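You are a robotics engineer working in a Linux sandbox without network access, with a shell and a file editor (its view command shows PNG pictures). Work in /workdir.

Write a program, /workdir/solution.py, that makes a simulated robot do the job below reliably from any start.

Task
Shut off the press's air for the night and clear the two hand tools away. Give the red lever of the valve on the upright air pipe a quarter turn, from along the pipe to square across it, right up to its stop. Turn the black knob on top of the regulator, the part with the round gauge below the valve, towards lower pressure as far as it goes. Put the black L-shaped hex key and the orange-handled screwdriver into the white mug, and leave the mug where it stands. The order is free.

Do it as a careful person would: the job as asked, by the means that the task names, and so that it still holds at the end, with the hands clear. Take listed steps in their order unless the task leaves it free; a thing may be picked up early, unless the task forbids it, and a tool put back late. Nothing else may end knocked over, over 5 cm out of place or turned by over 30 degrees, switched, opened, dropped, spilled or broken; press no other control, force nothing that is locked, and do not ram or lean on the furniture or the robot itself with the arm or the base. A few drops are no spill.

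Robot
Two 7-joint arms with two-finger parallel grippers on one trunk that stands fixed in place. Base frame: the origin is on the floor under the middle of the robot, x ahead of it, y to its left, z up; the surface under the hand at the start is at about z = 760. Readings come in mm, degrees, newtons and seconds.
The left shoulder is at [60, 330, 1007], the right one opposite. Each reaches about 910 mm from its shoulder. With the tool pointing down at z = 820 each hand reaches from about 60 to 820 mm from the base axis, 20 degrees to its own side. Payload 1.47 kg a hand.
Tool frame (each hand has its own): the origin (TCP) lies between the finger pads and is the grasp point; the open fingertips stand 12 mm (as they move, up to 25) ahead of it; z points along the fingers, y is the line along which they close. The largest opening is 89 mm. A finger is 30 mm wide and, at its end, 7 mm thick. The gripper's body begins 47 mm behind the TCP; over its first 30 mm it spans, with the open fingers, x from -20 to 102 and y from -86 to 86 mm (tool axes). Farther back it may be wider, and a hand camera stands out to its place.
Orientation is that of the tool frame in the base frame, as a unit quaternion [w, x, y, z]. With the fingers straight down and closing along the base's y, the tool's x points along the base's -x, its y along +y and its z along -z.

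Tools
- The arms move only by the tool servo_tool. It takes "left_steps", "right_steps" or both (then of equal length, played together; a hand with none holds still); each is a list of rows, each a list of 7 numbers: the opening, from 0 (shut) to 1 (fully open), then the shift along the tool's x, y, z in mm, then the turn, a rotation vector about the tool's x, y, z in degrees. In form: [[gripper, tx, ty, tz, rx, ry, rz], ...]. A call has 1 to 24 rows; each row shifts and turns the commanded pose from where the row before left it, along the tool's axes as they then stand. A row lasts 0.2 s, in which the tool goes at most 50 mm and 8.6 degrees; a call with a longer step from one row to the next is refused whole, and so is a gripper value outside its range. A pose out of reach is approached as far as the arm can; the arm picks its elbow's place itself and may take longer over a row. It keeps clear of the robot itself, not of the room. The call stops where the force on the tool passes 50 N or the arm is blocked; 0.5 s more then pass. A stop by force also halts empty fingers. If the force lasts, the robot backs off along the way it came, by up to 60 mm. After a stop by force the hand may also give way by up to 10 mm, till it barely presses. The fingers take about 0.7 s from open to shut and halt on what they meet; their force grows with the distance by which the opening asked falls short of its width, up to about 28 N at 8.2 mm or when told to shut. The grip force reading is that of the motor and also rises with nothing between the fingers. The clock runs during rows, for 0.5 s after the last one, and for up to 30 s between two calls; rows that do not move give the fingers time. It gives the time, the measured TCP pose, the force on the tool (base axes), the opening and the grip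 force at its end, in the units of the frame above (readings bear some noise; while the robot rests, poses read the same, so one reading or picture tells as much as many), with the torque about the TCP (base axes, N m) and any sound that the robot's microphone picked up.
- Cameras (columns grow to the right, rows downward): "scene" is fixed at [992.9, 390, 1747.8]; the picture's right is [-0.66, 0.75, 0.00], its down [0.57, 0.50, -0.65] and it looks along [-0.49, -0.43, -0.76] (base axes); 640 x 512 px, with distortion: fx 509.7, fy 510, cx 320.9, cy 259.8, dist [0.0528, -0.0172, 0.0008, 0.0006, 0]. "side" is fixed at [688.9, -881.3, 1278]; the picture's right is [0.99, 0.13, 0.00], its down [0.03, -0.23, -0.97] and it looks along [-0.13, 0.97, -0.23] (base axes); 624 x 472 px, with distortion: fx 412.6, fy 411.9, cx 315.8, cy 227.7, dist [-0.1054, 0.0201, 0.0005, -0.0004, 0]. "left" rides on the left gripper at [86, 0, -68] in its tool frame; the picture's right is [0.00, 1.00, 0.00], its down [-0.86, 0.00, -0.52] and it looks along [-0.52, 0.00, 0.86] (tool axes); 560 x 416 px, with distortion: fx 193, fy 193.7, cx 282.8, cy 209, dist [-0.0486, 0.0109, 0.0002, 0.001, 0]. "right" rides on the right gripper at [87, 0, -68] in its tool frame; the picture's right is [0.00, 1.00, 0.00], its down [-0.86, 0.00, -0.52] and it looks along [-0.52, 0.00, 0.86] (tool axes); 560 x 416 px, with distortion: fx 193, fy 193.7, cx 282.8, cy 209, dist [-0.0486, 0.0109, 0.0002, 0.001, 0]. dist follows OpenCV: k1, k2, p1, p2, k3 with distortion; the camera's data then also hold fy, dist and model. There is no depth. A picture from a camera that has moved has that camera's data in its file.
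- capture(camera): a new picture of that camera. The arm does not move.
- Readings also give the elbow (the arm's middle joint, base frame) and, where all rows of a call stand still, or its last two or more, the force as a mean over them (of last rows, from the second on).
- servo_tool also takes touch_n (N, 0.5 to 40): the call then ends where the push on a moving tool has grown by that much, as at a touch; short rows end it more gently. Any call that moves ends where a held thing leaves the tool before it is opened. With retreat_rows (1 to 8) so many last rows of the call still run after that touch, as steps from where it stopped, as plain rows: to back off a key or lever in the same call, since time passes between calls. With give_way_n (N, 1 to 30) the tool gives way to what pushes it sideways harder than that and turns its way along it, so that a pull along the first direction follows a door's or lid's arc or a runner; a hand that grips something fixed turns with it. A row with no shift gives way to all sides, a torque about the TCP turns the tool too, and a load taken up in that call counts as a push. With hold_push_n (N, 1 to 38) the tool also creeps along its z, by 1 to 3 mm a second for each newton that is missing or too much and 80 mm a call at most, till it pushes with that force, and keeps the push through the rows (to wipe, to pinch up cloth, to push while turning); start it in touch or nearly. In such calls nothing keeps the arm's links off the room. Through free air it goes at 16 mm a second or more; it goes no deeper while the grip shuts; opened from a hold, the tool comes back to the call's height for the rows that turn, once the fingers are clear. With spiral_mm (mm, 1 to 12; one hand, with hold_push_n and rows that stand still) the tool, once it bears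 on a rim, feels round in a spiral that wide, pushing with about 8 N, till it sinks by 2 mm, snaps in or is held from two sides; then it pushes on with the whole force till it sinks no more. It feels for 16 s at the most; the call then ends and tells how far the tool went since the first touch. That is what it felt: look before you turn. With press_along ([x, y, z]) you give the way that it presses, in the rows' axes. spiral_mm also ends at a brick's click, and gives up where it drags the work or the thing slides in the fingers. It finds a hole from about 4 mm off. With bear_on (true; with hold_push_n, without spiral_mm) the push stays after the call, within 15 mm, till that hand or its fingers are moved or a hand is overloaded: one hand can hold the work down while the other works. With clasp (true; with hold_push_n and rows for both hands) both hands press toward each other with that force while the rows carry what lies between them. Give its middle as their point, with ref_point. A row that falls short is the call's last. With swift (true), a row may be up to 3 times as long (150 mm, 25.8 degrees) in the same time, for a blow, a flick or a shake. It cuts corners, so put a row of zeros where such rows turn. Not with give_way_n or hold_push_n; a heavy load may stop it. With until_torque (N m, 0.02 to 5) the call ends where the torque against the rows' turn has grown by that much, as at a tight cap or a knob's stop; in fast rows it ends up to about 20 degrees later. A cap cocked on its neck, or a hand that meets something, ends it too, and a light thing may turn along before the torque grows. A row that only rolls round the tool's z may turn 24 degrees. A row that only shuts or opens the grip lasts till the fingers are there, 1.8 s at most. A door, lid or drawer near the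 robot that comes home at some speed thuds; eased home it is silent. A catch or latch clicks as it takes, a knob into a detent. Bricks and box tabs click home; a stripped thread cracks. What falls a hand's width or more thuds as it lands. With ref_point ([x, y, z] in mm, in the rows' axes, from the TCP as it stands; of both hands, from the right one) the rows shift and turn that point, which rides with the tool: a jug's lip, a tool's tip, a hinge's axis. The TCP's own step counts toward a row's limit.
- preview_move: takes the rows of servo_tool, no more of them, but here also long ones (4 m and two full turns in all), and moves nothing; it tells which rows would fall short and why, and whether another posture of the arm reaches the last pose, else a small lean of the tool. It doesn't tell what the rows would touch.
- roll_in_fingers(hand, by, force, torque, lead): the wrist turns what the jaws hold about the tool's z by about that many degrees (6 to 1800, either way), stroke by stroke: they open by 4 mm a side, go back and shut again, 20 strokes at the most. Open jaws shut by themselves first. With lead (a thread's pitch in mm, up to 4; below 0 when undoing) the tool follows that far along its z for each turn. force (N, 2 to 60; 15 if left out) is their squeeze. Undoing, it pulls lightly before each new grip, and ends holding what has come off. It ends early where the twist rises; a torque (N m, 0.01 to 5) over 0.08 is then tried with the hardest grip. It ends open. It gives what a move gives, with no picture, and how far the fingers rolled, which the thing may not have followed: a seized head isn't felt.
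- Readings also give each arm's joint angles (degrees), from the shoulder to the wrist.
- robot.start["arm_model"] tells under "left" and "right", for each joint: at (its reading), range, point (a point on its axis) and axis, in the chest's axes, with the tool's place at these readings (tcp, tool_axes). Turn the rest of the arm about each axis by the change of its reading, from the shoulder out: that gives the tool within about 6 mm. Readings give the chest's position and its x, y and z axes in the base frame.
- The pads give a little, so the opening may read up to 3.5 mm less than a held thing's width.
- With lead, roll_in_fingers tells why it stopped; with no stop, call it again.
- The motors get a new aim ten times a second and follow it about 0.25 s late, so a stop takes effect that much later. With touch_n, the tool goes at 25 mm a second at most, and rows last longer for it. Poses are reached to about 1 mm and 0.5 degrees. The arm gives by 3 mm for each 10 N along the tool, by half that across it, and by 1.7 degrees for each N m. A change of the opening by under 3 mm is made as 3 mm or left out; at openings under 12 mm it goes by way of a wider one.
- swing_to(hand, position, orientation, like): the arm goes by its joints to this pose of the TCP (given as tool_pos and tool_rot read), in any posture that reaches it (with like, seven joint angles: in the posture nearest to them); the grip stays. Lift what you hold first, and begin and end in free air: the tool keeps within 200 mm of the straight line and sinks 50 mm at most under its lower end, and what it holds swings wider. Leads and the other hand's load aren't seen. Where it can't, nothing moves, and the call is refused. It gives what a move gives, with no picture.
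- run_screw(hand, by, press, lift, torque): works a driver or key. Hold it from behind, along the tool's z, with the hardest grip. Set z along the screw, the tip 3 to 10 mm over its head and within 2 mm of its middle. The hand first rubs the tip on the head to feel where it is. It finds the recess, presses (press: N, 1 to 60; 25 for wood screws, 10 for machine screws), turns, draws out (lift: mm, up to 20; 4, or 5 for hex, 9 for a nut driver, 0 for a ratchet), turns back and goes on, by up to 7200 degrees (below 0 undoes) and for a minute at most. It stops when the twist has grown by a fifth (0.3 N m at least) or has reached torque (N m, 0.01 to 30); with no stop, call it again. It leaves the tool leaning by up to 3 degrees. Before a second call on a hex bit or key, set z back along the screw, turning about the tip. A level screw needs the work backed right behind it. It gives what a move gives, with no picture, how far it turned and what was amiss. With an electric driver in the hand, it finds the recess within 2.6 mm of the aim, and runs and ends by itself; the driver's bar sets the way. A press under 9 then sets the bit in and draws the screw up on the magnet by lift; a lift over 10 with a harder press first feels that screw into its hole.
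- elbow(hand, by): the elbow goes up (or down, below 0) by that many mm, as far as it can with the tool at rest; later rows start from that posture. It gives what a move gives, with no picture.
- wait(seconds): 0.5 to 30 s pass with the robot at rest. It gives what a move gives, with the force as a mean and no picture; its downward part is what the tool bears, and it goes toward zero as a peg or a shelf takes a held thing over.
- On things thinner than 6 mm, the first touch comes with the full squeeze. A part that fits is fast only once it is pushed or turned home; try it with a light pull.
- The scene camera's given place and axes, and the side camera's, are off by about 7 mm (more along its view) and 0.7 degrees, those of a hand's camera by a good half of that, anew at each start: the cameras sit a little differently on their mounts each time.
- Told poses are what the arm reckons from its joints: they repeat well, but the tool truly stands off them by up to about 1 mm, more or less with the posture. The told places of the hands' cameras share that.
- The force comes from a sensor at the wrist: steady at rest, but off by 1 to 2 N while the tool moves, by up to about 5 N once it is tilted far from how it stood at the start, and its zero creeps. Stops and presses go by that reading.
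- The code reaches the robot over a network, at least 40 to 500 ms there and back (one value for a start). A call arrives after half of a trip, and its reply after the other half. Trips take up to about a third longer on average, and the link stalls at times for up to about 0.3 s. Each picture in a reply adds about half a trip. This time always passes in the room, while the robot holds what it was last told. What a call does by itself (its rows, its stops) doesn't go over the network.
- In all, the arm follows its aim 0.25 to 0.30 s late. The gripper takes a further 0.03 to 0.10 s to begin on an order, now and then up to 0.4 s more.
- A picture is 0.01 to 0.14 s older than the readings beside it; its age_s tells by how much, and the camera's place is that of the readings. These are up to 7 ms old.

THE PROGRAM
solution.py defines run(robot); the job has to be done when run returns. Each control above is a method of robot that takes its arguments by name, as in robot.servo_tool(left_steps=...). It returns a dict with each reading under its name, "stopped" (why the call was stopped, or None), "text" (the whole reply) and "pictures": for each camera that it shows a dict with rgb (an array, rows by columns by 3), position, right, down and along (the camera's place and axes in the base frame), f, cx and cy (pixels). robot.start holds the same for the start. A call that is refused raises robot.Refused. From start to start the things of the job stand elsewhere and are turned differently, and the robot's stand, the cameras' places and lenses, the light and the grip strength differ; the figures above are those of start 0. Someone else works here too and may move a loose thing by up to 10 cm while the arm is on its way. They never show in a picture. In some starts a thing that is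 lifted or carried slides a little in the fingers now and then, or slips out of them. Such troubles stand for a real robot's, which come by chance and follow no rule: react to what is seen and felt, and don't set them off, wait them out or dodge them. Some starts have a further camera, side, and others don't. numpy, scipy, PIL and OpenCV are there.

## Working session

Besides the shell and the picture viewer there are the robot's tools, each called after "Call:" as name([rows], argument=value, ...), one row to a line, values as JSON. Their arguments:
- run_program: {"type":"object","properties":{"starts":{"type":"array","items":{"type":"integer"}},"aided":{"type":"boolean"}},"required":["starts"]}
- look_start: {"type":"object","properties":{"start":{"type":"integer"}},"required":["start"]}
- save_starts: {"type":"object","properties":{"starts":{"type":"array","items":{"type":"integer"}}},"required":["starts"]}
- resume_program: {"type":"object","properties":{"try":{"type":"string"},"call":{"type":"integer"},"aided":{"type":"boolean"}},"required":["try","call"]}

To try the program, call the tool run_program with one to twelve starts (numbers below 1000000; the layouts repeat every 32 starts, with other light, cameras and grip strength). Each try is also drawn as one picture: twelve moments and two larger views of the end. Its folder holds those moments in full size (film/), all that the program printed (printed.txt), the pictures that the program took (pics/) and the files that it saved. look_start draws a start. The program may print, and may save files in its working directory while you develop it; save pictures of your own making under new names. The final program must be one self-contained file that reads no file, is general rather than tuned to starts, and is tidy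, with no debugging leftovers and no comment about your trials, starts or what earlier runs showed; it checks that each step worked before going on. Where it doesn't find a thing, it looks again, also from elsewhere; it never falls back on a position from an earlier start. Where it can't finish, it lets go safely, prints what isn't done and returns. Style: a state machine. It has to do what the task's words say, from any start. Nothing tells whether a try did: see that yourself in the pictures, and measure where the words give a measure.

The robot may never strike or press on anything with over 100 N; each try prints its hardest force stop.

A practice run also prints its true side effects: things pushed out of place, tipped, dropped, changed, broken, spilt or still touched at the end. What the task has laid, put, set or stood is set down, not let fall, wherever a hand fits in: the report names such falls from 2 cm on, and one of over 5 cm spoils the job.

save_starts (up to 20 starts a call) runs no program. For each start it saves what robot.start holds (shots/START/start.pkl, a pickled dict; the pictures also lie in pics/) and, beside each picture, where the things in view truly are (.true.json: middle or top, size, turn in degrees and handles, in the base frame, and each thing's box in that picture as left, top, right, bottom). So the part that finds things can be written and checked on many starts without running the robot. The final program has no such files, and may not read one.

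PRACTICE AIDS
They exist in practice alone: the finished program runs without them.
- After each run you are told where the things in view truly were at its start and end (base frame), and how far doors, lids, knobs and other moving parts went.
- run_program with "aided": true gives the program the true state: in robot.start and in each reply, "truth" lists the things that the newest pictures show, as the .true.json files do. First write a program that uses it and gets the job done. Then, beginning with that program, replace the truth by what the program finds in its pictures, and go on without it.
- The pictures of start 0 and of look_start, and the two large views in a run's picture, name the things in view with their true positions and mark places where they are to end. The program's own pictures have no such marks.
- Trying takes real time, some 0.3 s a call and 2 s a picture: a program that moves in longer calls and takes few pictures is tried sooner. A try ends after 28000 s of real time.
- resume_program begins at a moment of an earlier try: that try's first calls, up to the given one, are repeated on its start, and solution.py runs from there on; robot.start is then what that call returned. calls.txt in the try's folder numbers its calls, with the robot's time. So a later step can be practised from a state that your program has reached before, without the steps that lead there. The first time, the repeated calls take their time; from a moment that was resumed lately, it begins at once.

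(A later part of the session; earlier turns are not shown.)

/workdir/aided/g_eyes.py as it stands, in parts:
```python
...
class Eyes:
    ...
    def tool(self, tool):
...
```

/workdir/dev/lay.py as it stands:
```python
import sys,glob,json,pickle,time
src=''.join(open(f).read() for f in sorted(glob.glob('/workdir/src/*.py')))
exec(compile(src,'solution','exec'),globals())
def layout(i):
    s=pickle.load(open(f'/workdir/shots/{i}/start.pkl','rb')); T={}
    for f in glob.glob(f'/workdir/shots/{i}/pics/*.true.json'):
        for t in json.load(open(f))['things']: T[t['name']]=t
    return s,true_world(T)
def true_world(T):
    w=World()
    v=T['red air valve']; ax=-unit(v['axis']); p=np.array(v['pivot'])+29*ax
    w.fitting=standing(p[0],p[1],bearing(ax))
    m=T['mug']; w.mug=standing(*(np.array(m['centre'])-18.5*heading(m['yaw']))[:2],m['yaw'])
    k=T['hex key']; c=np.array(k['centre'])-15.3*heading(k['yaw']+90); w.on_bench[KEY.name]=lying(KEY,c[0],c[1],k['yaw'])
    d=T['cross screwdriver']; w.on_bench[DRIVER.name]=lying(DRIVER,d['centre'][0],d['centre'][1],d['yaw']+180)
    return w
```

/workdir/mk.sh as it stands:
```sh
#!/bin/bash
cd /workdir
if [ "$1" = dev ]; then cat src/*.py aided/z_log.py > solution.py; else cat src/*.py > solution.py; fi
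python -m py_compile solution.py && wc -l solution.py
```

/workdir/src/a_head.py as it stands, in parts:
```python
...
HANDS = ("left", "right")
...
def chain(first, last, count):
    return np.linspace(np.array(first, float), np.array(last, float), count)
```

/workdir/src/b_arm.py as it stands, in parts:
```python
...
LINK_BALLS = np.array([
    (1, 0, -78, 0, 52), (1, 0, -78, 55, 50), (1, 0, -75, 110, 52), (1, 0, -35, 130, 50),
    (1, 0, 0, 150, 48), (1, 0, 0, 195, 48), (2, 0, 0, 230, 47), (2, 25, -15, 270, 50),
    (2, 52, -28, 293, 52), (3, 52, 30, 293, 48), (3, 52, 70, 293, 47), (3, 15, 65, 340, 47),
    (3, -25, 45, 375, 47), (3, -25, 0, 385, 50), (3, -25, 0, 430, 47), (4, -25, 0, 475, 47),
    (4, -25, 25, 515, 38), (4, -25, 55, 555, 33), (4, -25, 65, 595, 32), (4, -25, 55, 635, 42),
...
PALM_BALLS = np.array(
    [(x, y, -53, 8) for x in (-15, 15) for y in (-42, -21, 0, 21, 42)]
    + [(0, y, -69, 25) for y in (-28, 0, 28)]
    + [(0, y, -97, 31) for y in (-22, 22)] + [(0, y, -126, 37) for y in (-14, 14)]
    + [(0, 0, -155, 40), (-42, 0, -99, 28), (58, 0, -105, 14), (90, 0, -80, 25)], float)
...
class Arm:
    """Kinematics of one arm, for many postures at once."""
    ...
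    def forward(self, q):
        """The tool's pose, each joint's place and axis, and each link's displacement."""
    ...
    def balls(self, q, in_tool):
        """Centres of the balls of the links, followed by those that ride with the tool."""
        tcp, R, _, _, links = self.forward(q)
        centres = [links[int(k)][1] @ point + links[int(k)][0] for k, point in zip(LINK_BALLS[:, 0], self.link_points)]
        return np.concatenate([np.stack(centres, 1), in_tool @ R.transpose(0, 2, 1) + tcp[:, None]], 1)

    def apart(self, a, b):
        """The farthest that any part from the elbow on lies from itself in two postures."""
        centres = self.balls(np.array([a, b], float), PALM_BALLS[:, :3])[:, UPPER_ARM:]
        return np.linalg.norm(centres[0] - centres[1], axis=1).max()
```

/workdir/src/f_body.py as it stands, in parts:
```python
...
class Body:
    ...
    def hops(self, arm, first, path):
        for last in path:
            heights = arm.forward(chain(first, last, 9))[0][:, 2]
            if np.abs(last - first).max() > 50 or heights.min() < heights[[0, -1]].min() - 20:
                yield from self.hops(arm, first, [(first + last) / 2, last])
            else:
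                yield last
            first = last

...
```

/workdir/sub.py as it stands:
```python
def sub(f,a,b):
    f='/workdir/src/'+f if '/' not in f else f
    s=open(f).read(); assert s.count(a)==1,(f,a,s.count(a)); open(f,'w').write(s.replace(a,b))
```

```bash
cd /workdir && ./mk.sh dev; cd dev; cat > hp.py <<'E'
from data import *
n=0
for f in sorted(glob.glob('/workdir/runs/027*/hops.pkl')):
    log,s=pickle.load(open(f,'rb')); arms={h:Arm(s,h) for h in HANDS}
    for h,a,b,c,txt in log:
        arm=arms[h]; bad='REF' if c is None else 'FAR' if arm.apart(b,c)>25 else 'ok'
        n+=1
        if bad!='ok' or b[5]<-40 and a[5]-b[5]>15:
            q=chain(a,b,9); tcp,R,pl,ln,_=arm.forward(q)
            low=(arm.balls(q,PALM_BALLS[:,:3])[...,2]-np.r_[LINK_BALLS[:,4],PALM_BALLS[:,3]])[:,9:].min(1)
            print(bad,h[0],a.round(),b.round(),'tcp z',tcp[[0,4,8],2].round(),'wrist z',pl[[0,4,8],5,2].round(),'low',low[[0,4,8]].round(), '' if c is None or bad=='ok' else c.round())
print(n)
E
python hp.py | sort | cut -c1-230
```

```text
1880 solution.py
801
FAR l [ -6. -28.  61. 142.  21.   4.  29.] [-19. -36.  74. 153.  58. -39.  -7.] tcp z [1056. 1093. 1131.] wrist z [1145. 1106. 1068.] low [1056. 1060. 1019.] [-32. -70.  59. 160. -22. -25.  75.]
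FAR l [ 24. -27. -13. 153.  -0.  -7.  -8.] [ 33. -10.  -3. 152.  15. -53.  -7.] tcp z [1099. 1132. 1157.] wrist z [1152. 1119. 1082.] low [1082. 1070. 1031.] [ 94. -20. -56. 151.  24. -59. -28.]
FAR l [ 37.  -1.   6. 137.  50. -43. -31.] [ 70.  19. -14. 138.  61. -80. -18.] tcp z [1112. 1080. 1078.] wrist z [1107. 1044.  984.] low [1036.  978.  925.] [  10.  -16.   39.  147. -117.   61.  147.]
FAR l [ 42.  -2. -13. 152.  24. -44. -11.] [ 79.  15. -34. 150.  22. -76.   1.] tcp z [1039. 1051. 1078.] wrist z [1045. 1009.  980.] low [992. 962. 933.] [-13.  29.  67. 147.  20. -86. -32.]
FAR l [ 46.   9.   1. 133.  31. -43.   7.] [ 74.  21. -27. 138.  40. -72.  -7.] tcp z [1079. 1064. 1078.] wrist z [1065. 1017.  980.] low [1006.  962.  933.] [  50.   -8.   -7.  142. -141.   57.  152.]
FAR l [ 60.   6. -22. 138.  -8. -39.  31.] [ 74.  21. -27. 138.  40. -72.  -7.] tcp z [1081. 1080. 1078.] wrist z [1068. 1023.  980.] low [1019.  977.  933.] [  56.   -8.  -13.  142. -142.   57.  152.]
FAR l [ 62.  -4. -16. 120.  32. -15. -70.] [ 60.   2. -14. 133.  45. -61. -48.] tcp z [1236. 1219. 1204.] wrist z [1226. 1169. 1113.] low [1157. 1099. 1044.] [149. -36. -86. 127.  39. -83. -80.]
FAR l [ 66.  11. -19. 131.   4. -38.  38.] [ 74.  21. -27. 138.  40. -72.  -7.] tcp z [1083. 1076. 1078.] wrist z [1067. 1021.  980.] low [1020.  974.  933.] [  54.   -8.  -11.  142. -142.   57.  152.]
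FAR l [ 74.  24. -28. 134.  55. -72. -13.] [ 70.  41. -18.  94.  71. -60. -38.] tcp z [1079. 1089. 1085.] wrist z [ 982. 1001. 1020.] low [928. 936. 944.] [102.  79. -88.  85. 162. -18. -83.]
FAR l [ 82.   4. -30. 146.  47. -48.  -2.] [110.  19. -41. 145.  77. -78. -16.] tcp z [1037. 1047. 1078.] wrist z [1043. 1011.  983.] low [982. 952. 926.] [ 54.  15.  16. 144.  71. -92. -21.]
FAR l [-159.  -39.   60.   60. -112.  -69.  139.] [-128.  -28.   58.   97.  -85.  -69.  102.] tcp z [1347. 1335. 1318.] wrist z [1517. 1478. 1398.] low [1219. 1233. 1243.] [ -30.   -9.  -11.   94. -120.  -41.  112.]
FAR l [-20.  -8.  -7. 142. -24. -23.   3.] [-15.   2.  -5. 157. -21. -72.   7.] tcp z [1086. 1080. 1085.] wrist z [1117. 1056. 1004.] low [1060. 1006.  955.] [ 86. -73. -76. 159.  12. -65. -78.]
FAR l [-44.   1.  -3. 113. -87. -50.  63.] [-79.  12.  27. 132. -54. -59.  15.] tcp z [1195. 1152. 1117.] wrist z [1226. 1136. 1060.] low [1149. 1078. 1007.] [-124.   68.  106.  143.   17.  -29.  -90.]
FAR l [-46. -24.  10.  95.  -6.  76.  -1.] [-58. -23.  21. 109. -12.  29.  -2.] tcp z [1320. 1334. 1348.] wrist z [1480. 1436. 1388.] low [1250. 1252. 1253.] [-159.  -39.   60.   60. -112.  -69.  139.]
FAR l [-47. -29.  87. 143.  20. -35.  29.] [-68. -37. 107. 150.  35. -61.  19.] tcp z [1100. 1091. 1078.] wrist z [1071. 1028.  984.] low [1020.  977.  932.] [ -3.  25.  54. 143.  34. -89. -29.]
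FAR l [-67.  -2.  20. 127.  -2. -22.   5.] [-85.   6.  34. 143.  -4. -70.   9.] tcp z [1180. 1172. 1172.] wrist z [1165. 1101. 1046.] low [1118. 1054.  999.] [  26.  -57.  -68.  139. -175.   43.  133.]
FAR r [ 41.  23.  16. 104.  19. -22. -48.] [ 40.  29.  19. 122.  26. -71. -21.] tcp z [1118. 1094. 1078.] wrist z [1117. 1047.  985.] low [1055.  985.  924.] [ -22.   20.   76.  127. -156.   57.  144.]
FAR r [ 42.  22.  14. 104.  20. -22. -50.] [ 42.  31.  19. 119.  27. -71. -22.] tcp z [1123. 1098. 1078.] wrist z [1121. 1050.  986.] low [1060.  987.  923.] [ -20.   27.   78.  126. -157.   60.  138.]
FAR r [ 49.  -1. -20. 143. -10. -30.  28.] [ 62.  15. -32. 142.  24. -65.  -2.] tcp z [1057. 1067. 1085.] wrist z [1079. 1040. 1004.] low [1029.  993.  958.] [-26.  31.  69. 138.  26. -78. -38.]
FAR r [ 60.  17.  -0. 108.  25. -19. -45.] [ 68.  24.  -4. 124.  34. -66. -16.] tcp z [1134. 1114. 1104.] wrist z [1139. 1070. 1009.] low [1078. 1011.  953.] [  67.    2.   -8.  126. -146.   48.  154.]
FAR r [ 65.   2.  -5. 123. -44. -21.  67.] [ 67.  13.  -5. 124.  -5. -43.  25.] tcp z [1134. 1147. 1148.] wrist z [1161. 1124. 1086.] low [1106. 1073. 1038.] [121.  36. -79. 120. -25. -50.  73.]
FAR r [ 81.  14. -18. 131.  48. -49.  -3.] [ 93.  25. -23. 130.  76. -79. -23.] tcp z [1066. 1069. 1078.] wrist z [1047. 1016.  986.] low [984. 953. 923.] [ 62.  24.  11. 129.  69. -90. -28.]
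REF l [  3. -11.   9.  79. -36. 104.  33.] [ 41.   3.  16.  78. -72.  88.  65.] tcp z [1319. 1341. 1363.] wrist z [1504. 1468. 1426.] low [1258. 1256. 1249.] 
REF l [ 60.  -0.  -5. 127. -53. -20.  74.] [ 69.  10. -18. 132.  -7. -46.  35.] tcp z [1112. 1113. 1107.] wrist z [1159. 1109. 1062.] low [1090. 1057. 1013.] 
REF r [ -8. -20.  16.  90. -35. 115.  36.] [ 17. -16.  33. 100. -70. 107.  72.] tcp z [1293. 1313. 1345.] wrist z [1487. 1444. 1398.] low [1254. 1256. 1258.] 
ok l [  5. -31.  15. 132. -15. -14.  56.] [-20. -11.  22. 144. -15. -46.  28.] tcp z [1361. 1276. 1197.] wrist z [1288. 1205. 1121.] low [1236. 1153. 1070.] 
ok l [  7. -16.  16. 149.  23. -31.  -5.] [ -4.  -8.  33. 150.  47. -58. -23.] tcp z [1139. 1138. 1131.] wrist z [1124. 1098. 1073.] low [1070. 1039. 1010.] 
ok l [ 19.  -4.  27. 128.  18. -13.  25.] [ 47.   9.   0. 133.  31. -42.   7.] tcp z [1141. 1112. 1079.] wrist z [1169. 1119. 1066.] low [1115. 1060. 1007.] 
ok l [ 19. -10.  13. 145.   5.  -5.  19.] [ 51.   7.  -3. 149.  18. -46.  -1.] tcp z [1016. 1007.  999.] wrist z [1116. 1064. 1012.] low [1020.  993.  964.] 
ok l [ 25. -30.  -2. 140.  40. -11. -68.] [ 44.  -5.   6. 125.  64. -45. -63.] tcp z [1248. 1248. 1218.] wrist z [1241. 1224. 1193.] low [1165. 1144. 1109.] 
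ok l [ 27. -20.   3. 135.  37.  -6. -44.] [ 49.  -0.  -6. 137.  50. -43. -32.] tcp z [1196. 1154. 1112.] wrist z [1224. 1167. 1106.] low [1153. 1095. 1036.] 
ok l [ 28. -19. -15. 154.  24. -12. -22.] [ 53.  -2. -24. 152.  24. -44. -11.] tcp z [1027. 1029. 1038.] wrist z [1111. 1078. 1044.] low [1021. 1009.  991.] 
ok l [ 34.  -3.  15. 143. -21. -16.  60.] [ 57.   8.  -4. 141.  23. -48.  18.] tcp z [ 999. 1033. 1051.] wrist z [1086. 1061. 1035.] low [ 990. 1011.  983.] 
ok l [ 40.  -4.  10. 125.  64. -44. -63.] [ 61.  20.  14. 113.  76. -78. -47.] tcp z [1218. 1179. 1131.] wrist z [1193. 1148. 1092.] low [1110. 1064. 1010.] 
ok l [ 43. -26. -44. 137.  33. -34. -30.] [ 56. -25. -44. 152.  39. -64. -41.] tcp z [1238. 1205. 1179.] wrist z [1199. 1155. 1114.] low [1118. 1076. 1036.] 
ok l [ 55.   8.  -2. 141.  23. -48.  19.] [ 70.  19. -14. 138.  61. -80. -18.] tcp z [1051. 1063. 1078.] wrist z [1035. 1009.  984.] low [983. 952. 925.] 
ok l [ 62.  10. -10. 132.  -6. -46.  33.] [ 74.  21. -27. 138.  40. -72.  -7.] tcp z [1106. 1087. 1078.] wrist z [1062. 1017.  980.] low [1013.  971.  933.] 
ok l [ 65. -18. -12. 138.  74. -38. -28.] [ 78.  -1. -28. 131.  84. -57. -37.] tcp z [1159. 1128. 1112.] wrist z [1196. 1169. 1141.] low [1107. 1083. 1057.] 
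ok l [ 72.  -1. -22. 131.  84. -57. -36.] [ 88.  16. -42. 124.  93. -74. -44.] tcp z [1112. 1110. 1131.] wrist z [1139. 1110. 1088.] low [1055. 1029. 1009.] 
ok l [ 72. -11. -37. 147.  13. -17.  16.] [ 91.   4. -39. 146.  46. -47.  -1.] tcp z [1033. 1034. 1038.] wrist z [1102. 1073. 1044.] low [1023. 1013.  983.] 
ok l [ 78.  22. -37. 134.  30. -40.  12.] [ 91.  24. -54. 146.  49. -68.  -1.] tcp z [1001. 1034. 1078.] wrist z [1007.  991.  980.] low [961. 944. 933.] 
ok l [ 79.  18. -22. 136.  43. -40.   9.] [105.  24. -48. 142.  67. -70. -11.] tcp z [ 975. 1015. 1078.] wrist z [1006.  988.  981.] low [952. 936. 929.] 
ok l [ 81.  20. -34. 127.  36. -42.   6.] [ 75.  24. -29. 134.  56. -71. -13.] tcp z [1057. 1067. 1078.] wrist z [1037. 1009.  982.] low [985. 955. 928.] 
ok l [ 91.  17. -44. 121.   8. -11.  34.] [ 83.  21. -36. 127.  36. -41.   7.] tcp z [1032. 1047. 1057.] wrist z [1098. 1067. 1037.] low [1024. 1019.  986.] 
ok l [-10.  -6.  23. 152. -26. -28.  29.] [-36.   3.  34. 151.  -2. -65.  -1.] tcp z [1001. 1054. 1105.] wrist z [1062. 1042. 1024.] low [987. 993. 977.] 
ok l [-109.   38.   85.  144.   18.  -44.  -57.] [-93.  13.  67. 145.  23. -61. -32.] tcp z [1002. 1020. 1082.] wrist z [1038. 1027. 1035.] low [957. 956. 972.] 
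ok l [-124.   68.  106.  143.   17.  -29.  -90.] [-109.   41.   87.  144.   20.  -45.  -61.] tcp z [1117. 1040. 1003.] wrist z [1115. 1073. 1041.] low [1019.  982.  958.] 
ok l [-15. -11.  18. 145. -14. -46.  27.] [-44.   9.  28. 157. -14. -79.  -0.] tcp z [1197. 1128. 1078.] wrist z [1121. 1043.  980.] low [1070.  995.  933.] 
ok l [-54.   0.  -6. 137. -11. -11.  -1.] [-79.   8.  11. 156. -15. -56.   0.] tcp z [1015.  984.  972.] wrist z [1101. 1032.  979.] low [1012.  966.  931.] 
ok l [-61.   9.  46. 147. -17. -63.   1.] [-63. -15.  47. 148. -17. -80.  11.] tcp z [1104. 1196. 1270.] wrist z [1023. 1064. 1100.] low [ 975. 1013. 1048.] 
ok l [-76.   9.   8. 156. -16. -57.   1.] [-45.  23.  31. 143. -18. -80.  -6.] tcp z [ 971. 1017. 1073.] wrist z [978. 966. 959.] low [930. 919. 912.] 
ok l [102.  79. -88.  85. 162. -18. -83.] [ 92.  54. -61.  62. 120. -53. -57.] tcp z [1085. 1126. 1242.] wrist z [1070. 1103. 1185.] low [ 974. 1008. 1090.] 
ok r [ 24.  -4.   4. 153. -18. -38.  27.] [ 12.   4.   9. 155.  12. -71.  -5.] tcp z [1025. 1059. 1085.] wrist z [1049. 1026. 1004.] low [997. 979. 957.] 
ok r [ 36.   6.  13. 111.  38. -35. -22.] [ 45.  18.   3. 132.  51. -73. -23.] tcp z [1276. 1165. 1085.] wrist z [1208. 1103. 1010.] low [1135. 1032.  946.] 
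ok r [ 39.   0.  15. 136.  35. -17.  14.] [ 77.  12. -18. 137.  53. -46.  -1.] tcp z [1036. 1018. 1017.] wrist z [1107. 1068. 1033.] low [1022. 1002.  971.] 
ok r [ 50.  -4.   0. 143.  14. -14.  32.] [ 69.   6. -20. 145.  37. -45.   9.] tcp z [1019. 1020. 1026.] wrist z [1100. 1065. 1034.] low [1009. 1003.  977.] 
ok r [ 53.   7. -12. 133.  -2. -15.  30.] [ 67.  14. -26. 138.   8. -43.  19.] tcp z [ 997. 1003. 1018.] wrist z [1077. 1046. 1019.] low [993. 985. 971.] 
ok r [ 63.  14. -23. 138.   8. -43.  18.] [ 82.  22. -41. 143.  19. -71.   7.] tcp z [1018. 1042. 1078.] wrist z [1019.  996.  980.] low [971. 948. 931.] 
ok r [ 63. -13.  -4. 144.  47. -40. -14.] [ 92.  -6. -29. 147.  60. -68. -34.] tcp z [1155. 1138. 1131.] wrist z [1139. 1109. 1080.] low [1066. 1036. 1008.] 
ok r [ 65.   2. -20. 145.  11. -18.  19.] [ 98.  11. -57. 148.  17. -44.  27.] tcp z [ 952.  969. 1014.] wrist z [1052. 1030. 1020.] low [953. 959. 973.] 
ok r [ 65.   6. -15. 145.  37. -46.   8.] [ 81.  17. -33. 147.  57. -77. -11.] tcp z [1026. 1042. 1078.] wrist z [1033. 1005.  981.] low [977. 950. 929.] 
ok r [ 71.   6. -46. 144. -11. -34.  38.] [102.  25. -79. 147.  28. -56.  10.] tcp z [1007. 1022. 1105.] wrist z [1045. 1020. 1025.] low [987. 971. 975.] 
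ok r [ 72. -16. -26. 155.  -0.  -9.  37.] [ 91.  -1. -43. 156.  14. -43.  20.] tcp z [979. 978. 990.] wrist z [1086. 1051. 1020.] low [976. 967. 968.] 
ok r [ 74.   4. -20. 132.  18. -18.  20.] [ 83.  14. -20. 131.  48. -49.  -3.] tcp z [1056. 1064. 1066.] wrist z [1106. 1077. 1046.] low [1041. 1018.  984.] 
ok r [ 75.  12. -16. 137.  53. -46.  -1.] [103.  24. -38. 138.  74. -74. -17.] tcp z [1018. 1035. 1078.] wrist z [1033. 1003.  983.] low [970. 943. 926.] 
ok r [ 82.  -1. -34. 156.  13. -42.  20.] [108.  15. -59. 157.  27. -76.   4.] tcp z [ 990. 1019. 1078.] wrist z [1020.  994.  980.] low [968. 948. 932.] 
ok r [ 95.  10. -54. 148.  19. -44.  25.] [112.  19. -74. 150.  26. -70.  32.] tcp z [1014. 1064. 1128.] wrist z [1021. 1014. 1014.] low [975. 966. 966.] 
ok r [102.  24. -78. 147.  28. -56.   8.] [ 52.  11. -82. 157.  77. -77.   3.] tcp z [1105. 1118. 1096.] wrist z [1025. 1018. 1007.] low [976. 969. 949.] 
```

```bash
cd /workdir/dev; cat > hp2.py <<'E'
from data import *
D=[]
for f in sorted(glob.glob('/workdir/runs/027*/hops.pkl')):
    log,s=pickle.load(open(f,'rb')); arms={h:Arm(s,h) for h in HANDS}
    for h,a,b,c,txt in log:
        arm=arms[h]; bad=c is None or arm.apart(b,c)>25
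        D.append((bad,arm.forward(chain(a,b,9)),a,b,h))
bad=np.array([d[0] for d in D])
def report(name,v):
    best=min((int(np.sum((v>t)!=bad)),t) for t in np.arange(-20,150,1.0))
    print(name,best,np.sort(v[bad]).round()[:9],np.sort(v[~bad]).round()[-7:])
pts={f'tool-{d}':(lambda F,d=d:(F[0]-d*F[1][:,:,2])[:,2]) for d in (100,150,180,200,220,247,280)}
pts.update({f'j{k}':(lambda F,k=k:F[2][:,k,2]) for k in (3,4,5,6)})
for n,P in pts.items():
    report(n+' A',np.array([min(P(d[1])[0],d[1][0][-1,2])-P(d[1]).min() for d in D]))
    report(n+' B',np.array([min(P(d[1])[0],d[1][0][-1,2],d[1][0][0,2])-P(d[1]).min() for d in D]))
E
python hp2.py
```

```text
tool-100 A (25, np.float64(32.0)) [-42. -31. -25. -22. -12.  -5.  -5.   0.   0.] [16. 19. 19. 23. 29. 31. 32.]
tool-100 B (25, np.float64(32.0)) [-75. -73. -70. -61. -49. -26. -26. -25. -24.] [16. 19. 19. 23. 29. 31. 32.]
tool-150 A (25, np.float64(48.0)) [-63. -46. -37. -32. -18.  -8.  -7.  -7.   0.] [24. 24. 28. 34. 44. 47. 47.]
tool-150 B (25, np.float64(48.0)) [-91. -90. -84. -83. -59. -37. -28. -26. -25.] [24. 24. 28. 34. 44. 47. 47.]
tool-180 A (25, np.float64(57.0)) [-76. -56. -45. -39. -22. -10.  -9.  -8.   0.] [29. 29. 29. 41. 43. 52. 57.]
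tool-180 B (25, np.float64(57.0)) [-104.  -99.  -91.  -84.  -59.  -45.  -25.  -25.  -24.] [29. 29. 29. 41. 43. 52. 57.]
tool-200 A (25, np.float64(63.0)) [-84. -62. -50. -43. -24. -11. -10.  -9.   0.] [32. 32. 32. 40. 45. 58. 63.]
tool-200 B (25, np.float64(63.0)) [-112. -106.  -95.  -85.  -58.  -50.  -25.  -24.  -24.] [32. 32. 32. 40. 45. 58. 63.]
tool-220 A (25, np.float64(70.0)) [-93. -68. -54. -47. -27. -12. -11. -10.   0.] [35. 35. 36. 41. 50. 64. 69.]
tool-220 B (25, np.float64(70.0)) [-120. -112.  -99.  -86.  -58.  -54.  -27.  -26.  -24.] [35. 35. 35. 36. 50. 64. 69.]
tool-247 A (25, np.float64(78.0)) [-104.  -76.  -61.  -53.  -30.  -14.  -12.  -11.    0.] [39. 39. 39. 54. 56. 64. 78.]
tool-247 B (25, np.float64(78.0)) [-132. -120. -105.  -87.  -61.  -58.  -30.  -27.  -23.] [39. 39. 39. 46. 56. 64. 78.]
tool-280 A (25, np.float64(88.0)) [-118.  -86.  -69.  -60.  -34.  -15.  -14.  -13.    0.] [45. 45. 45. 62. 63. 71. 88.]
tool-280 B (25, np.float64(88.0)) [-146. -130. -112.  -89.  -69.  -58.  -34.  -29.  -22.] [45. 45. 45. 61. 62. 63. 88.]
j3 A (25, np.float64(48.0)) [-212. -201. -193. -193. -189. -185. -185. -185. -179.] [12. 15. 20. 21. 21. 25. 48.]
j3 B (25, np.float64(48.0)) [-241. -234. -221. -212. -198. -192. -189. -187. -185.] [ 8.  9. 10. 12. 21. 25. 48.]
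j4 A (20, np.float64(82.0)) [-80. -63. -54. -40.   0.  45.  57.  60.  61.] [ 81.  81.  88.  91.  94.  98. 104.]
j4 B (20, np.float64(82.0)) [-107. -106.  -80.  -68.  -12.    0.   16.   45.   48.] [ 81.  81.  88.  91.  94.  98. 104.]
j5 A (20, np.float64(82.0)) [-80. -63. -54. -40.   0.  45.  57.  60.  61.] [ 81.  81.  88.  91.  94.  98. 104.]
j5 B (20, np.float64(82.0)) [-107. -106.  -80.  -68.  -12.    0.   16.   45.   48.] [ 81.  81.  88.  91.  94.  98. 104.]
j6 A (25, np.float64(48.0)) [-63. -46. -37. -32. -18.  -8.  -7.  -7.   0.] [24. 24. 28. 34. 44. 47. 47.]
j6 B (25, np.float64(48.0)) [-91. -90. -84. -83. -59. -37. -28. -26. -25.] [24. 24. 28. 34. 44. 47. 47.]
```

```bash
cd /workdir/dev; cat >> hp2.py <<'E'
print()
def drop(z): return z[0]-z.min()
for n,P in pts.items():
    report(n+' C',np.array([drop(P(d[1]))-max(0,drop(d[1][0][:,2])) for d in D]))
report('all C',np.array([max(drop(d[1][2][:,k,2]) for k in (3,4,6))-max(0,drop(d[1][0][:,2])) for d in D]))
v=np.array([max(drop(d[1][2][:,k,2]) for k in (3,4,6))-max(0,drop(d[1][0][:,2])) for d in D])
for t in (30,40,45,50,55,60,70,80,90): print(t,(v>t).sum(),(bad&(v>t)).sum(),bad.sum())
for d,x in sorted(zip(D,v),key=lambda p:-p[1])[:70]:
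    F=d[1]; print('BAD' if d[0] else 'ok ',round(x),'tcp',F[0][[0,-1],2].round(),'elbow',F[2][[0,-1],3,2].round(),'wrist',F[2][[0,-1],4,2].round(),'j7',F[2][[0,-1],6,2].round())
E
python hp2.py | tail -93
```

```text
j6 B (25, np.float64(48.0)) [-91. -90. -84. -83. -59. -37. -28. -26. -25.] [24. 24. 28. 34. 44. 47. 47.]

tool-100 C (25, np.float64(69.0)) [ 0.  0.  0.  5.  5.  6.  6. 11. 12.] [38. 38. 39. 44. 48. 54. 69.]
tool-150 C (25, np.float64(103.0)) [ 0.  8. 14. 17. 21. 26. 28. 29. 30.] [ 57.  58.  64.  66.  73.  80. 103.]
tool-180 C (25, np.float64(124.0)) [ 0. 25. 29. 29. 31. 33. 34. 37. 41.] [ 69.  69.  80.  80.  87.  96. 124.]
tool-200 C (25, np.float64(138.0)) [ 0. 34. 36. 37. 38. 39. 41. 43. 47.] [ 77.  77.  88.  91.  97. 107. 137.]
tool-220 C (26, np.float64(118.0)) [ 0. 38. 41. 44. 47. 48. 49. 49. 52.] [ 85.  88.  97. 101. 106. 118. 151.]
tool-247 C (26, np.float64(133.0)) [ 0. 43. 46. 55. 56. 60. 60. 61. 62.] [ 97. 109. 109. 115. 119. 132. 169.]
tool-280 C (27, np.float64(136.0)) [ 0. 48. 53. 66. 68. 70. 73. 73. 75.] [118. 124. 133. 134. 135. 150. 192.]
j3 C (25, np.float64(90.0)) [-63. -29. -28. -21. -20. -13.  -4.  -2.   0.] [49. 51. 58. 58. 60. 72. 90.]
j4 C (25, np.float64(138.0)) [ 0. 60. 61. 64. 65. 69. 70. 75. 75.] [ 99. 101. 102. 104. 110. 119. 137.]
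j5 C (25, np.float64(138.0)) [ 0. 60. 61. 64. 65. 69. 70. 75. 75.] [ 99. 101. 102. 104. 110. 119. 137.]
j6 C (25, np.float64(103.0)) [ 0.  8. 14. 17. 21. 26. 28. 29. 30.] [ 57.  58.  64.  66.  72.  80. 103.]
all C (25, np.float64(138.0)) [60. 61. 61. 64. 65. 69. 70. 75. 75.] [ 99. 101. 102. 104. 110. 119. 137.]
30 207 25 25
40 161 25 25
45 138 25 25
50 114 25 25
55 97 25 25
60 78 25 25
70 50 19 25
80 34 13 25
90 22 7 25
ok  137 tcp [1251. 1078.] elbow [1284. 1232.] wrist [1409. 1098.] j7 [1340. 1064.]
ok  119 tcp [1244. 1213.] elbow [1305. 1294.] wrist [1447. 1297.] j7 [1364. 1252.]
BAD 110 tcp [1180. 1172.] elbow [1301. 1294.] wrist [1165. 1046.] j7 [1216. 1141.]
ok  110 tcp [1212. 1181.] elbow [1304. 1301.] wrist [1307. 1165.] j7 [1305. 1216.]
BAD 107 tcp [1086. 1085.] elbow [1304. 1297.] wrist [1117. 1004.] j7 [1145. 1082.]
ok  104 tcp [1211. 1149.] elbow [1304. 1294.] wrist [1419. 1254.] j7 [1324. 1191.]
ok  102 tcp [1277. 1271.] elbow [1304. 1303.] wrist [1471. 1364.] j7 [1398. 1326.]
ok  101 tcp [1276. 1265.] elbow [1303. 1305.] wrist [1461. 1348.] j7 [1408. 1349.]
BAD 100 tcp [1134. 1104.] elbow [1271. 1255.] wrist [1139. 1009.] j7 [1178. 1091.]
ok  99 tcp [1179. 1123.] elbow [1278. 1258.] wrist [1275. 1121.] j7 [1271. 1163.]
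ok  98 tcp [1175. 1118.] elbow [1272. 1256.] wrist [1271. 1116.] j7 [1267. 1158.]
ok  97 tcp [1090. 1105.] elbow [1245. 1155.] wrist [1224. 1127.] j7 [1166. 1102.]
ok  94 tcp [1188. 1135.] elbow [1284. 1271.] wrist [1287. 1140.] j7 [1281. 1179.]
ok  94 tcp [1235. 1175.] elbow [1284. 1271.] wrist [1425. 1271.] j7 [1369. 1267.]
ok  93 tcp [1238. 1180.] elbow [1293. 1278.] wrist [1426. 1275.] j7 [1372. 1272.]
ok  93 tcp [1265. 1237.] elbow [1305. 1303.] wrist [1348. 1228.] j7 [1349. 1270.]
ok  92 tcp [1096. 1084.] elbow [1299. 1285.] wrist [1172. 1067.] j7 [1174. 1119.]
BAD 92 tcp [1118. 1078.] elbow [1256. 1238.] wrist [1117.  985.] j7 [1158. 1064.]
BAD 92 tcp [1320. 1348.] elbow [1295. 1296.] wrist [1480. 1388.] j7 [1442. 1411.]
BAD 91 tcp [1112. 1107.] elbow [1300. 1286.] wrist [1159. 1062.] j7 [1171. 1125.]
ok  91 tcp [1262. 1214.] elbow [1302. 1304.] wrist [1447. 1307.] j7 [1395. 1306.]
BAD 91 tcp [1123. 1078.] elbow [1259. 1234.] wrist [1121.  986.] j7 [1163. 1064.]
ok  90 tcp [1131. 1086.] elbow [1302. 1304.] wrist [1252. 1116.] j7 [1233. 1144.]
ok  89 tcp [1286. 1268.] elbow [1294. 1292.] wrist [1475. 1368.] j7 [1411. 1336.]
BAD 89 tcp [1347. 1318.] elbow [1251. 1279.] wrist [1517. 1398.] j7 [1410. 1355.]
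ok  89 tcp [1244. 1188.] elbow [1294. 1284.] wrist [1433. 1288.] j7 [1378. 1282.]
BAD 89 tcp [1293. 1345.] elbow [1299. 1301.] wrist [1487. 1398.] j7 [1411. 1377.]
BAD 88 tcp [1195. 1117.] elbow [1299. 1284.] wrist [1226. 1060.] j7 [1230. 1124.]
ok  88 tcp [1016.  999.] elbow [1304. 1292.] wrist [1116. 1012.] j7 [1112. 1050.]
BAD 86 tcp [1112. 1078.] elbow [1301. 1267.] wrist [1107.  984.] j7 [1147. 1064.]
ok  85 tcp [1054. 1082.] elbow [1303. 1293.] wrist [1152. 1067.] j7 [1137. 1117.]
BAD 84 tcp [1081. 1078.] elbow [1294. 1263.] wrist [1068.  980.] j7 [1117. 1064.]
ok  81 tcp [ 995. 1078.] elbow [1304. 1277.] wrist [1187. 1106.] j7 [1098. 1064.]
BAD 80 tcp [1236. 1204.] elbow [1303. 1298.] wrist [1226. 1113.] j7 [1269. 1189.]
BAD 79 tcp [1083. 1078.] elbow [1285. 1263.] wrist [1067.  980.] j7 [1118. 1064.]
ok  79 tcp [1027. 1015.] elbow [1291. 1305.] wrist [1206. 1116.] j7 [1155. 1112.]
ok  78 tcp [1015.  972.] elbow [1300. 1289.] wrist [1101.  979.] j7 [1104. 1020.]
BAD 78 tcp [1056. 1131.] elbow [1277. 1254.] wrist [1145. 1068.] j7 [1146. 1138.]
BAD 77 tcp [1319. 1363.] elbow [1305. 1297.] wrist [1504. 1426.] j7 [1439. 1409.]
ok  77 tcp [1101. 1101.] elbow [1286. 1263.] wrist [1148. 1071.] j7 [1168. 1126.]
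BAD 75 tcp [1134. 1148.] elbow [1298. 1281.] wrist [1161. 1086.] j7 [1185. 1156.]
BAD 75 tcp [1057. 1085.] elbow [1301. 1278.] wrist [1079. 1004.] j7 [1112. 1082.]
ok  74 tcp [1235. 1202.] elbow [1305. 1293.] wrist [1404. 1298.] j7 [1341. 1256.]
ok  73 tcp [1038. 1057.] elbow [1301. 1301.] wrist [1152. 1079.] j7 [1137. 1113.]
ok  73 tcp [1000. 1078.] elbow [1296. 1248.] wrist [1175. 1103.] j7 [1092. 1064.]
ok  72 tcp [1027. 1056.] elbow [1292. 1276.] wrist [1219. 1145.] j7 [1155. 1147.]
ok  72 tcp [1312. 1320.] elbow [1294. 1296.] wrist [1554. 1481.] j7 [1461. 1443.]
ok  72 tcp [1111. 1131.] elbow [1280. 1208.] wrist [1234. 1169.] j7 [1180. 1138.]
ok  72 tcp [1284. 1258.] elbow [1304. 1296.] wrist [1475. 1378.] j7 [1408. 1339.]
BAD 70 tcp [1099. 1157.] elbow [1291. 1305.] wrist [1152. 1082.] j7 [1171. 1157.]
ok  69 tcp [1227. 1131.] elbow [1299. 1302.] wrist [1417. 1252.] j7 [1360. 1232.]
BAD 69 tcp [1079. 1078.] elbow [1288. 1263.] wrist [1065.  980.] j7 [1113. 1064.]
ok  67 tcp [1115. 1131.] elbow [1301. 1261.] wrist [1243. 1175.] j7 [1183. 1138.]
ok  67 tcp [1027. 1038.] elbow [1300. 1302.] wrist [1111. 1044.] j7 [1112. 1084.]
ok  67 tcp [1013. 1018.] elbow [1304. 1303.] wrist [1166. 1099.] j7 [1133. 1104.]
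ok  67 tcp [1109. 1015.] elbow [1304. 1300.] wrist [1260. 1100.] j7 [1228. 1103.]
ok  67 tcp [1208. 1127.] elbow [1300. 1302.] wrist [1438. 1291.] j7 [1340. 1208.]
ok  66 tcp [1019. 1026.] elbow [1303. 1293.] wrist [1100. 1034.] j7 [1105. 1072.]
ok  65 tcp [999. 996.] elbow [1300. 1291.] wrist [1147. 1077.] j7 [1116. 1082.]
BAD 65 tcp [1039. 1078.] elbow [1302. 1279.] wrist [1045.  980.] j7 [1085. 1064.]
ok  65 tcp [1126. 1146.] elbow [1302. 1288.] wrist [1288. 1223.] j7 [1206. 1175.]
ok  65 tcp [979. 990.] elbow [1302. 1300.] wrist [1086. 1020.] j7 [1078. 1050.]
BAD 64 tcp [1100. 1078.] elbow [1264. 1233.] wrist [1071.  984.] j7 [1126. 1064.]
ok  64 tcp [1304. 1277.] elbow [1298. 1303.] wrist [1551. 1460.] j7 [1454. 1409.]
ok  64 tcp [1276. 1250.] elbow [1304. 1284.] wrist [1498. 1408.] j7 [1407. 1340.]
ok  63 tcp [1136. 1141.] elbow [1297. 1302.] wrist [1233. 1170.] j7 [1231. 1199.]
ok  63 tcp [1012. 1033.] elbow [1282. 1275.] wrist [1159. 1097.] j7 [1129. 1111.]
ok  62 tcp [1212. 1173.] elbow [1294. 1262.] wrist [1297. 1195.] j7 [1252. 1168.]
ok  62 tcp [993. 979.] elbow [1286. 1302.] wrist [1161. 1086.] j7 [1119. 1078.]
ok  62 tcp [979. 958.] elbow [1294. 1283.] wrist [1150. 1068.] j7 [1106. 1058.]
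```

```bash
cd /workdir && python - <<'E'
from sub import sub
sub('f_body.py','''        for last in path:
            heights = arm.forward(chain(first, last, 9))[0][:, 2]
            if np.abs(last - first).max() > 50 or heights.min() < heights[[0, -1]].min() - 20:
''','''        """Cut a path into short hops in which neither the tool dips nor a joint sinks much more than the tool."""
        for last in path:
            tcp, _, places, _, _ = arm.forward(chain(first, last, 9))
            dip = tcp[[0, -1], 2].min() - tcp[:, 2].min()
            sinking = (places[0, :, 2] - places[-1, :, 2]).max() - max(0, tcp[0, 2] - tcp[-1, 2])
            if np.abs(last - first).max() > 50 or dip > 20 or sinking > 45:
''')
E
cat src/*.py aided/z_hops.py > solution.py
```

```text
(no output)
```

Call:
run_program(starts=[203,107,8,17], aided=true)

```text
start 203: the program ran to its end; ended at 344 s after 225 calls; force stops 0; side effects: none; picture: runs/028_start203/film.png
truly, at the start (base frame, mm): red air valve middle [821.0, 250.0, 1179.0], turned to 0.0 degrees (shut 90.0, open 0.0); pressure knob middle [850.0, 155.0, 971.0], turned to 200.0 degrees (shut 0.0, open 320.0); hex key middle [689.0, -53.0, 762.0], turned -167.0 degrees; mug middle [271.0, 169.0, 807.0], turned -135.0 degrees; cross screwdriver middle [806.0, 12.0, 775.0], turned 105.0 degrees
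truly, at the end (base frame, mm): red air valve middle [821.0, 250.0, 1179.0], turned to 0.0 degrees (shut 90.0, open 0.0); pressure knob middle [850.0, 155.0, 971.0], turned to 200.0 degrees (shut 0.0, open 320.0); hex key middle [689.0, -53.0, 762.0], turned -167.0 degrees; mug middle [271.0, 169.0, 807.0], turned -135.0 degrees; cross screwdriver middle [806.0, 12.0, 775.0], turned 105.0 degrees
truly, parts that move: red air valve turns from 90 (shut) to 0 (open) degrees: 0 at the start, 0 to 0 on the way, 0 at the end; pressure knob turns from 0 (shut) to 320 (open) degrees: 200 at the start, 200 to 200 on the way, 200 at the end
225

start 107: the program ran to its end; ended at 467 s after 259 calls; force stops 0; side effects: none; picture: runs/028_start107/film.png
truly, at the start (base frame, mm): red air valve middle [821.0, 250.0, 1179.0], turned to 0.0 degrees (shut 90.0, open 0.0); pressure knob middle [850.0, 155.0, 971.0], turned to 200.0 degrees (shut 0.0, open 320.0); hex key middle [689.0, -53.0, 762.0], turned -167.0 degrees; mug middle [271.0, 169.0, 807.0], turned -135.0 degrees; cross screwdriver middle [806.0, 12.0, 775.0], turned 105.0 degrees
truly, at the end (base frame, mm): red air valve middle [821.0, 250.0, 1179.0], turned to 0.0 degrees (shut 90.0, open 0.0); pressure knob middle [850.0, 155.0, 971.0], turned to 200.0 degrees (shut 0.0, open 320.0); hex key middle [689.0, -53.0, 762.0], turned -167.0 degrees; mug middle [271.0, 169.0, 807.0], turned -135.0 degrees; cross screwdriver middle [806.0, 12.0, 775.0], turned 105.0 degrees
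truly, parts that move: red air valve turns from 90 (shut) to 0 (open) degrees: 0 at the start, 0 to 0 on the way, 0 at the end; pressure knob turns from 0 (shut) to 320 (open) degrees: 200 at the start, 200 to 200 on the way, 200 at the end
259

start 8: the program ran to its end; ended at 474 s after 235 calls; force stops 0; side effects: none; picture: runs/028_start8/film.png
truly, at the start (base frame, mm): red air valve middle [871.0, 200.0, 1179.0], turned to 0.0 degrees (shut 90.0, open 0.0); pressure knob middle [900.0, 105.0, 971.0], turned to 200.0 degrees (shut 0.0, open 320.0); hex key middle [599.0, 146.0, 762.0], turned -106.0 degrees; mug middle [336.0, 241.0, 807.0], turned 85.0 degrees; cross screwdriver middle [480.0, -130.0, 775.0], turned 41.0 degrees
truly, at the end (base frame, mm): red air valve middle [871.0, 200.0, 1179.0], turned to 0.0 degrees (shut 90.0, open 0.0); pressure knob middle [900.0, 105.0, 971.0], turned to 200.0 degrees (shut 0.0, open 320.0); hex key middle [599.0, 146.0, 762.0], turned -106.0 degrees; mug middle [336.0, 241.0, 807.0], turned 85.0 degrees; cross screwdriver middle [480.0, -130.0, 775.0], turned 41.0 degrees
truly, parts that move: red air valve turns from 90 (shut) to 0 (open) degrees: 0 at the start, 0 to 0 on the way, 0 at the end; pressure knob turns from 0 (shut) to 320 (open) degrees: 200 at the start, 200 to 200 on the way, 200 at the end
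235

start 17: the program ran to its end; ended at 277 s after 178 calls; force stops 0; side effects: none; picture: runs/028_start17/film.png
truly, at the start (base frame, mm): red air valve middle [871.0, 300.0, 1179.0], turned to 0.0 degrees (shut 90.0, open 0.0); pressure knob middle [900.0, 205.0, 971.0], turned to 200.0 degrees (shut 0.0, open 320.0); hex key middle [901.0, 136.0, 762.0], turned -141.0 degrees; mug middle [467.0, 247.0, 807.0], turned 17.0 degrees; cross screwdriver middle [629.0, 216.0, 775.0], turned -53.0 degrees
truly, at the end (base frame, mm): red air valve middle [871.0, 300.0, 1179.0], turned to 0.0 degrees (shut 90.0, open 0.0); pressure knob middle [900.0, 205.0, 971.0], turned to 200.0 degrees (shut 0.0, open 320.0); hex key middle [901.0, 136.0, 762.0], turned -141.0 degrees; mug middle [467.0, 247.0, 807.0], turned 17.0 degrees; cross screwdriver middle [629.0, 216.0, 775.0], turned -53.0 degrees
truly, parts that move: red air valve turns from 90 (shut) to 0 (open) degrees: 0 at the start, 0 to 0 on the way, 0 at the end; pressure knob turns from 0 (shut) to 320 (open) degrees: 200 at the start, 200 to 200 on the way, 200 at the end
178
```

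```bash
cd /workdir && ./mk.sh dev; cd dev; sed -i 's/027/028/' hp.py; python hp.py | sort | grep -v '^ok' | cut -c1-230
```

```text
1883 solution.py
897
```

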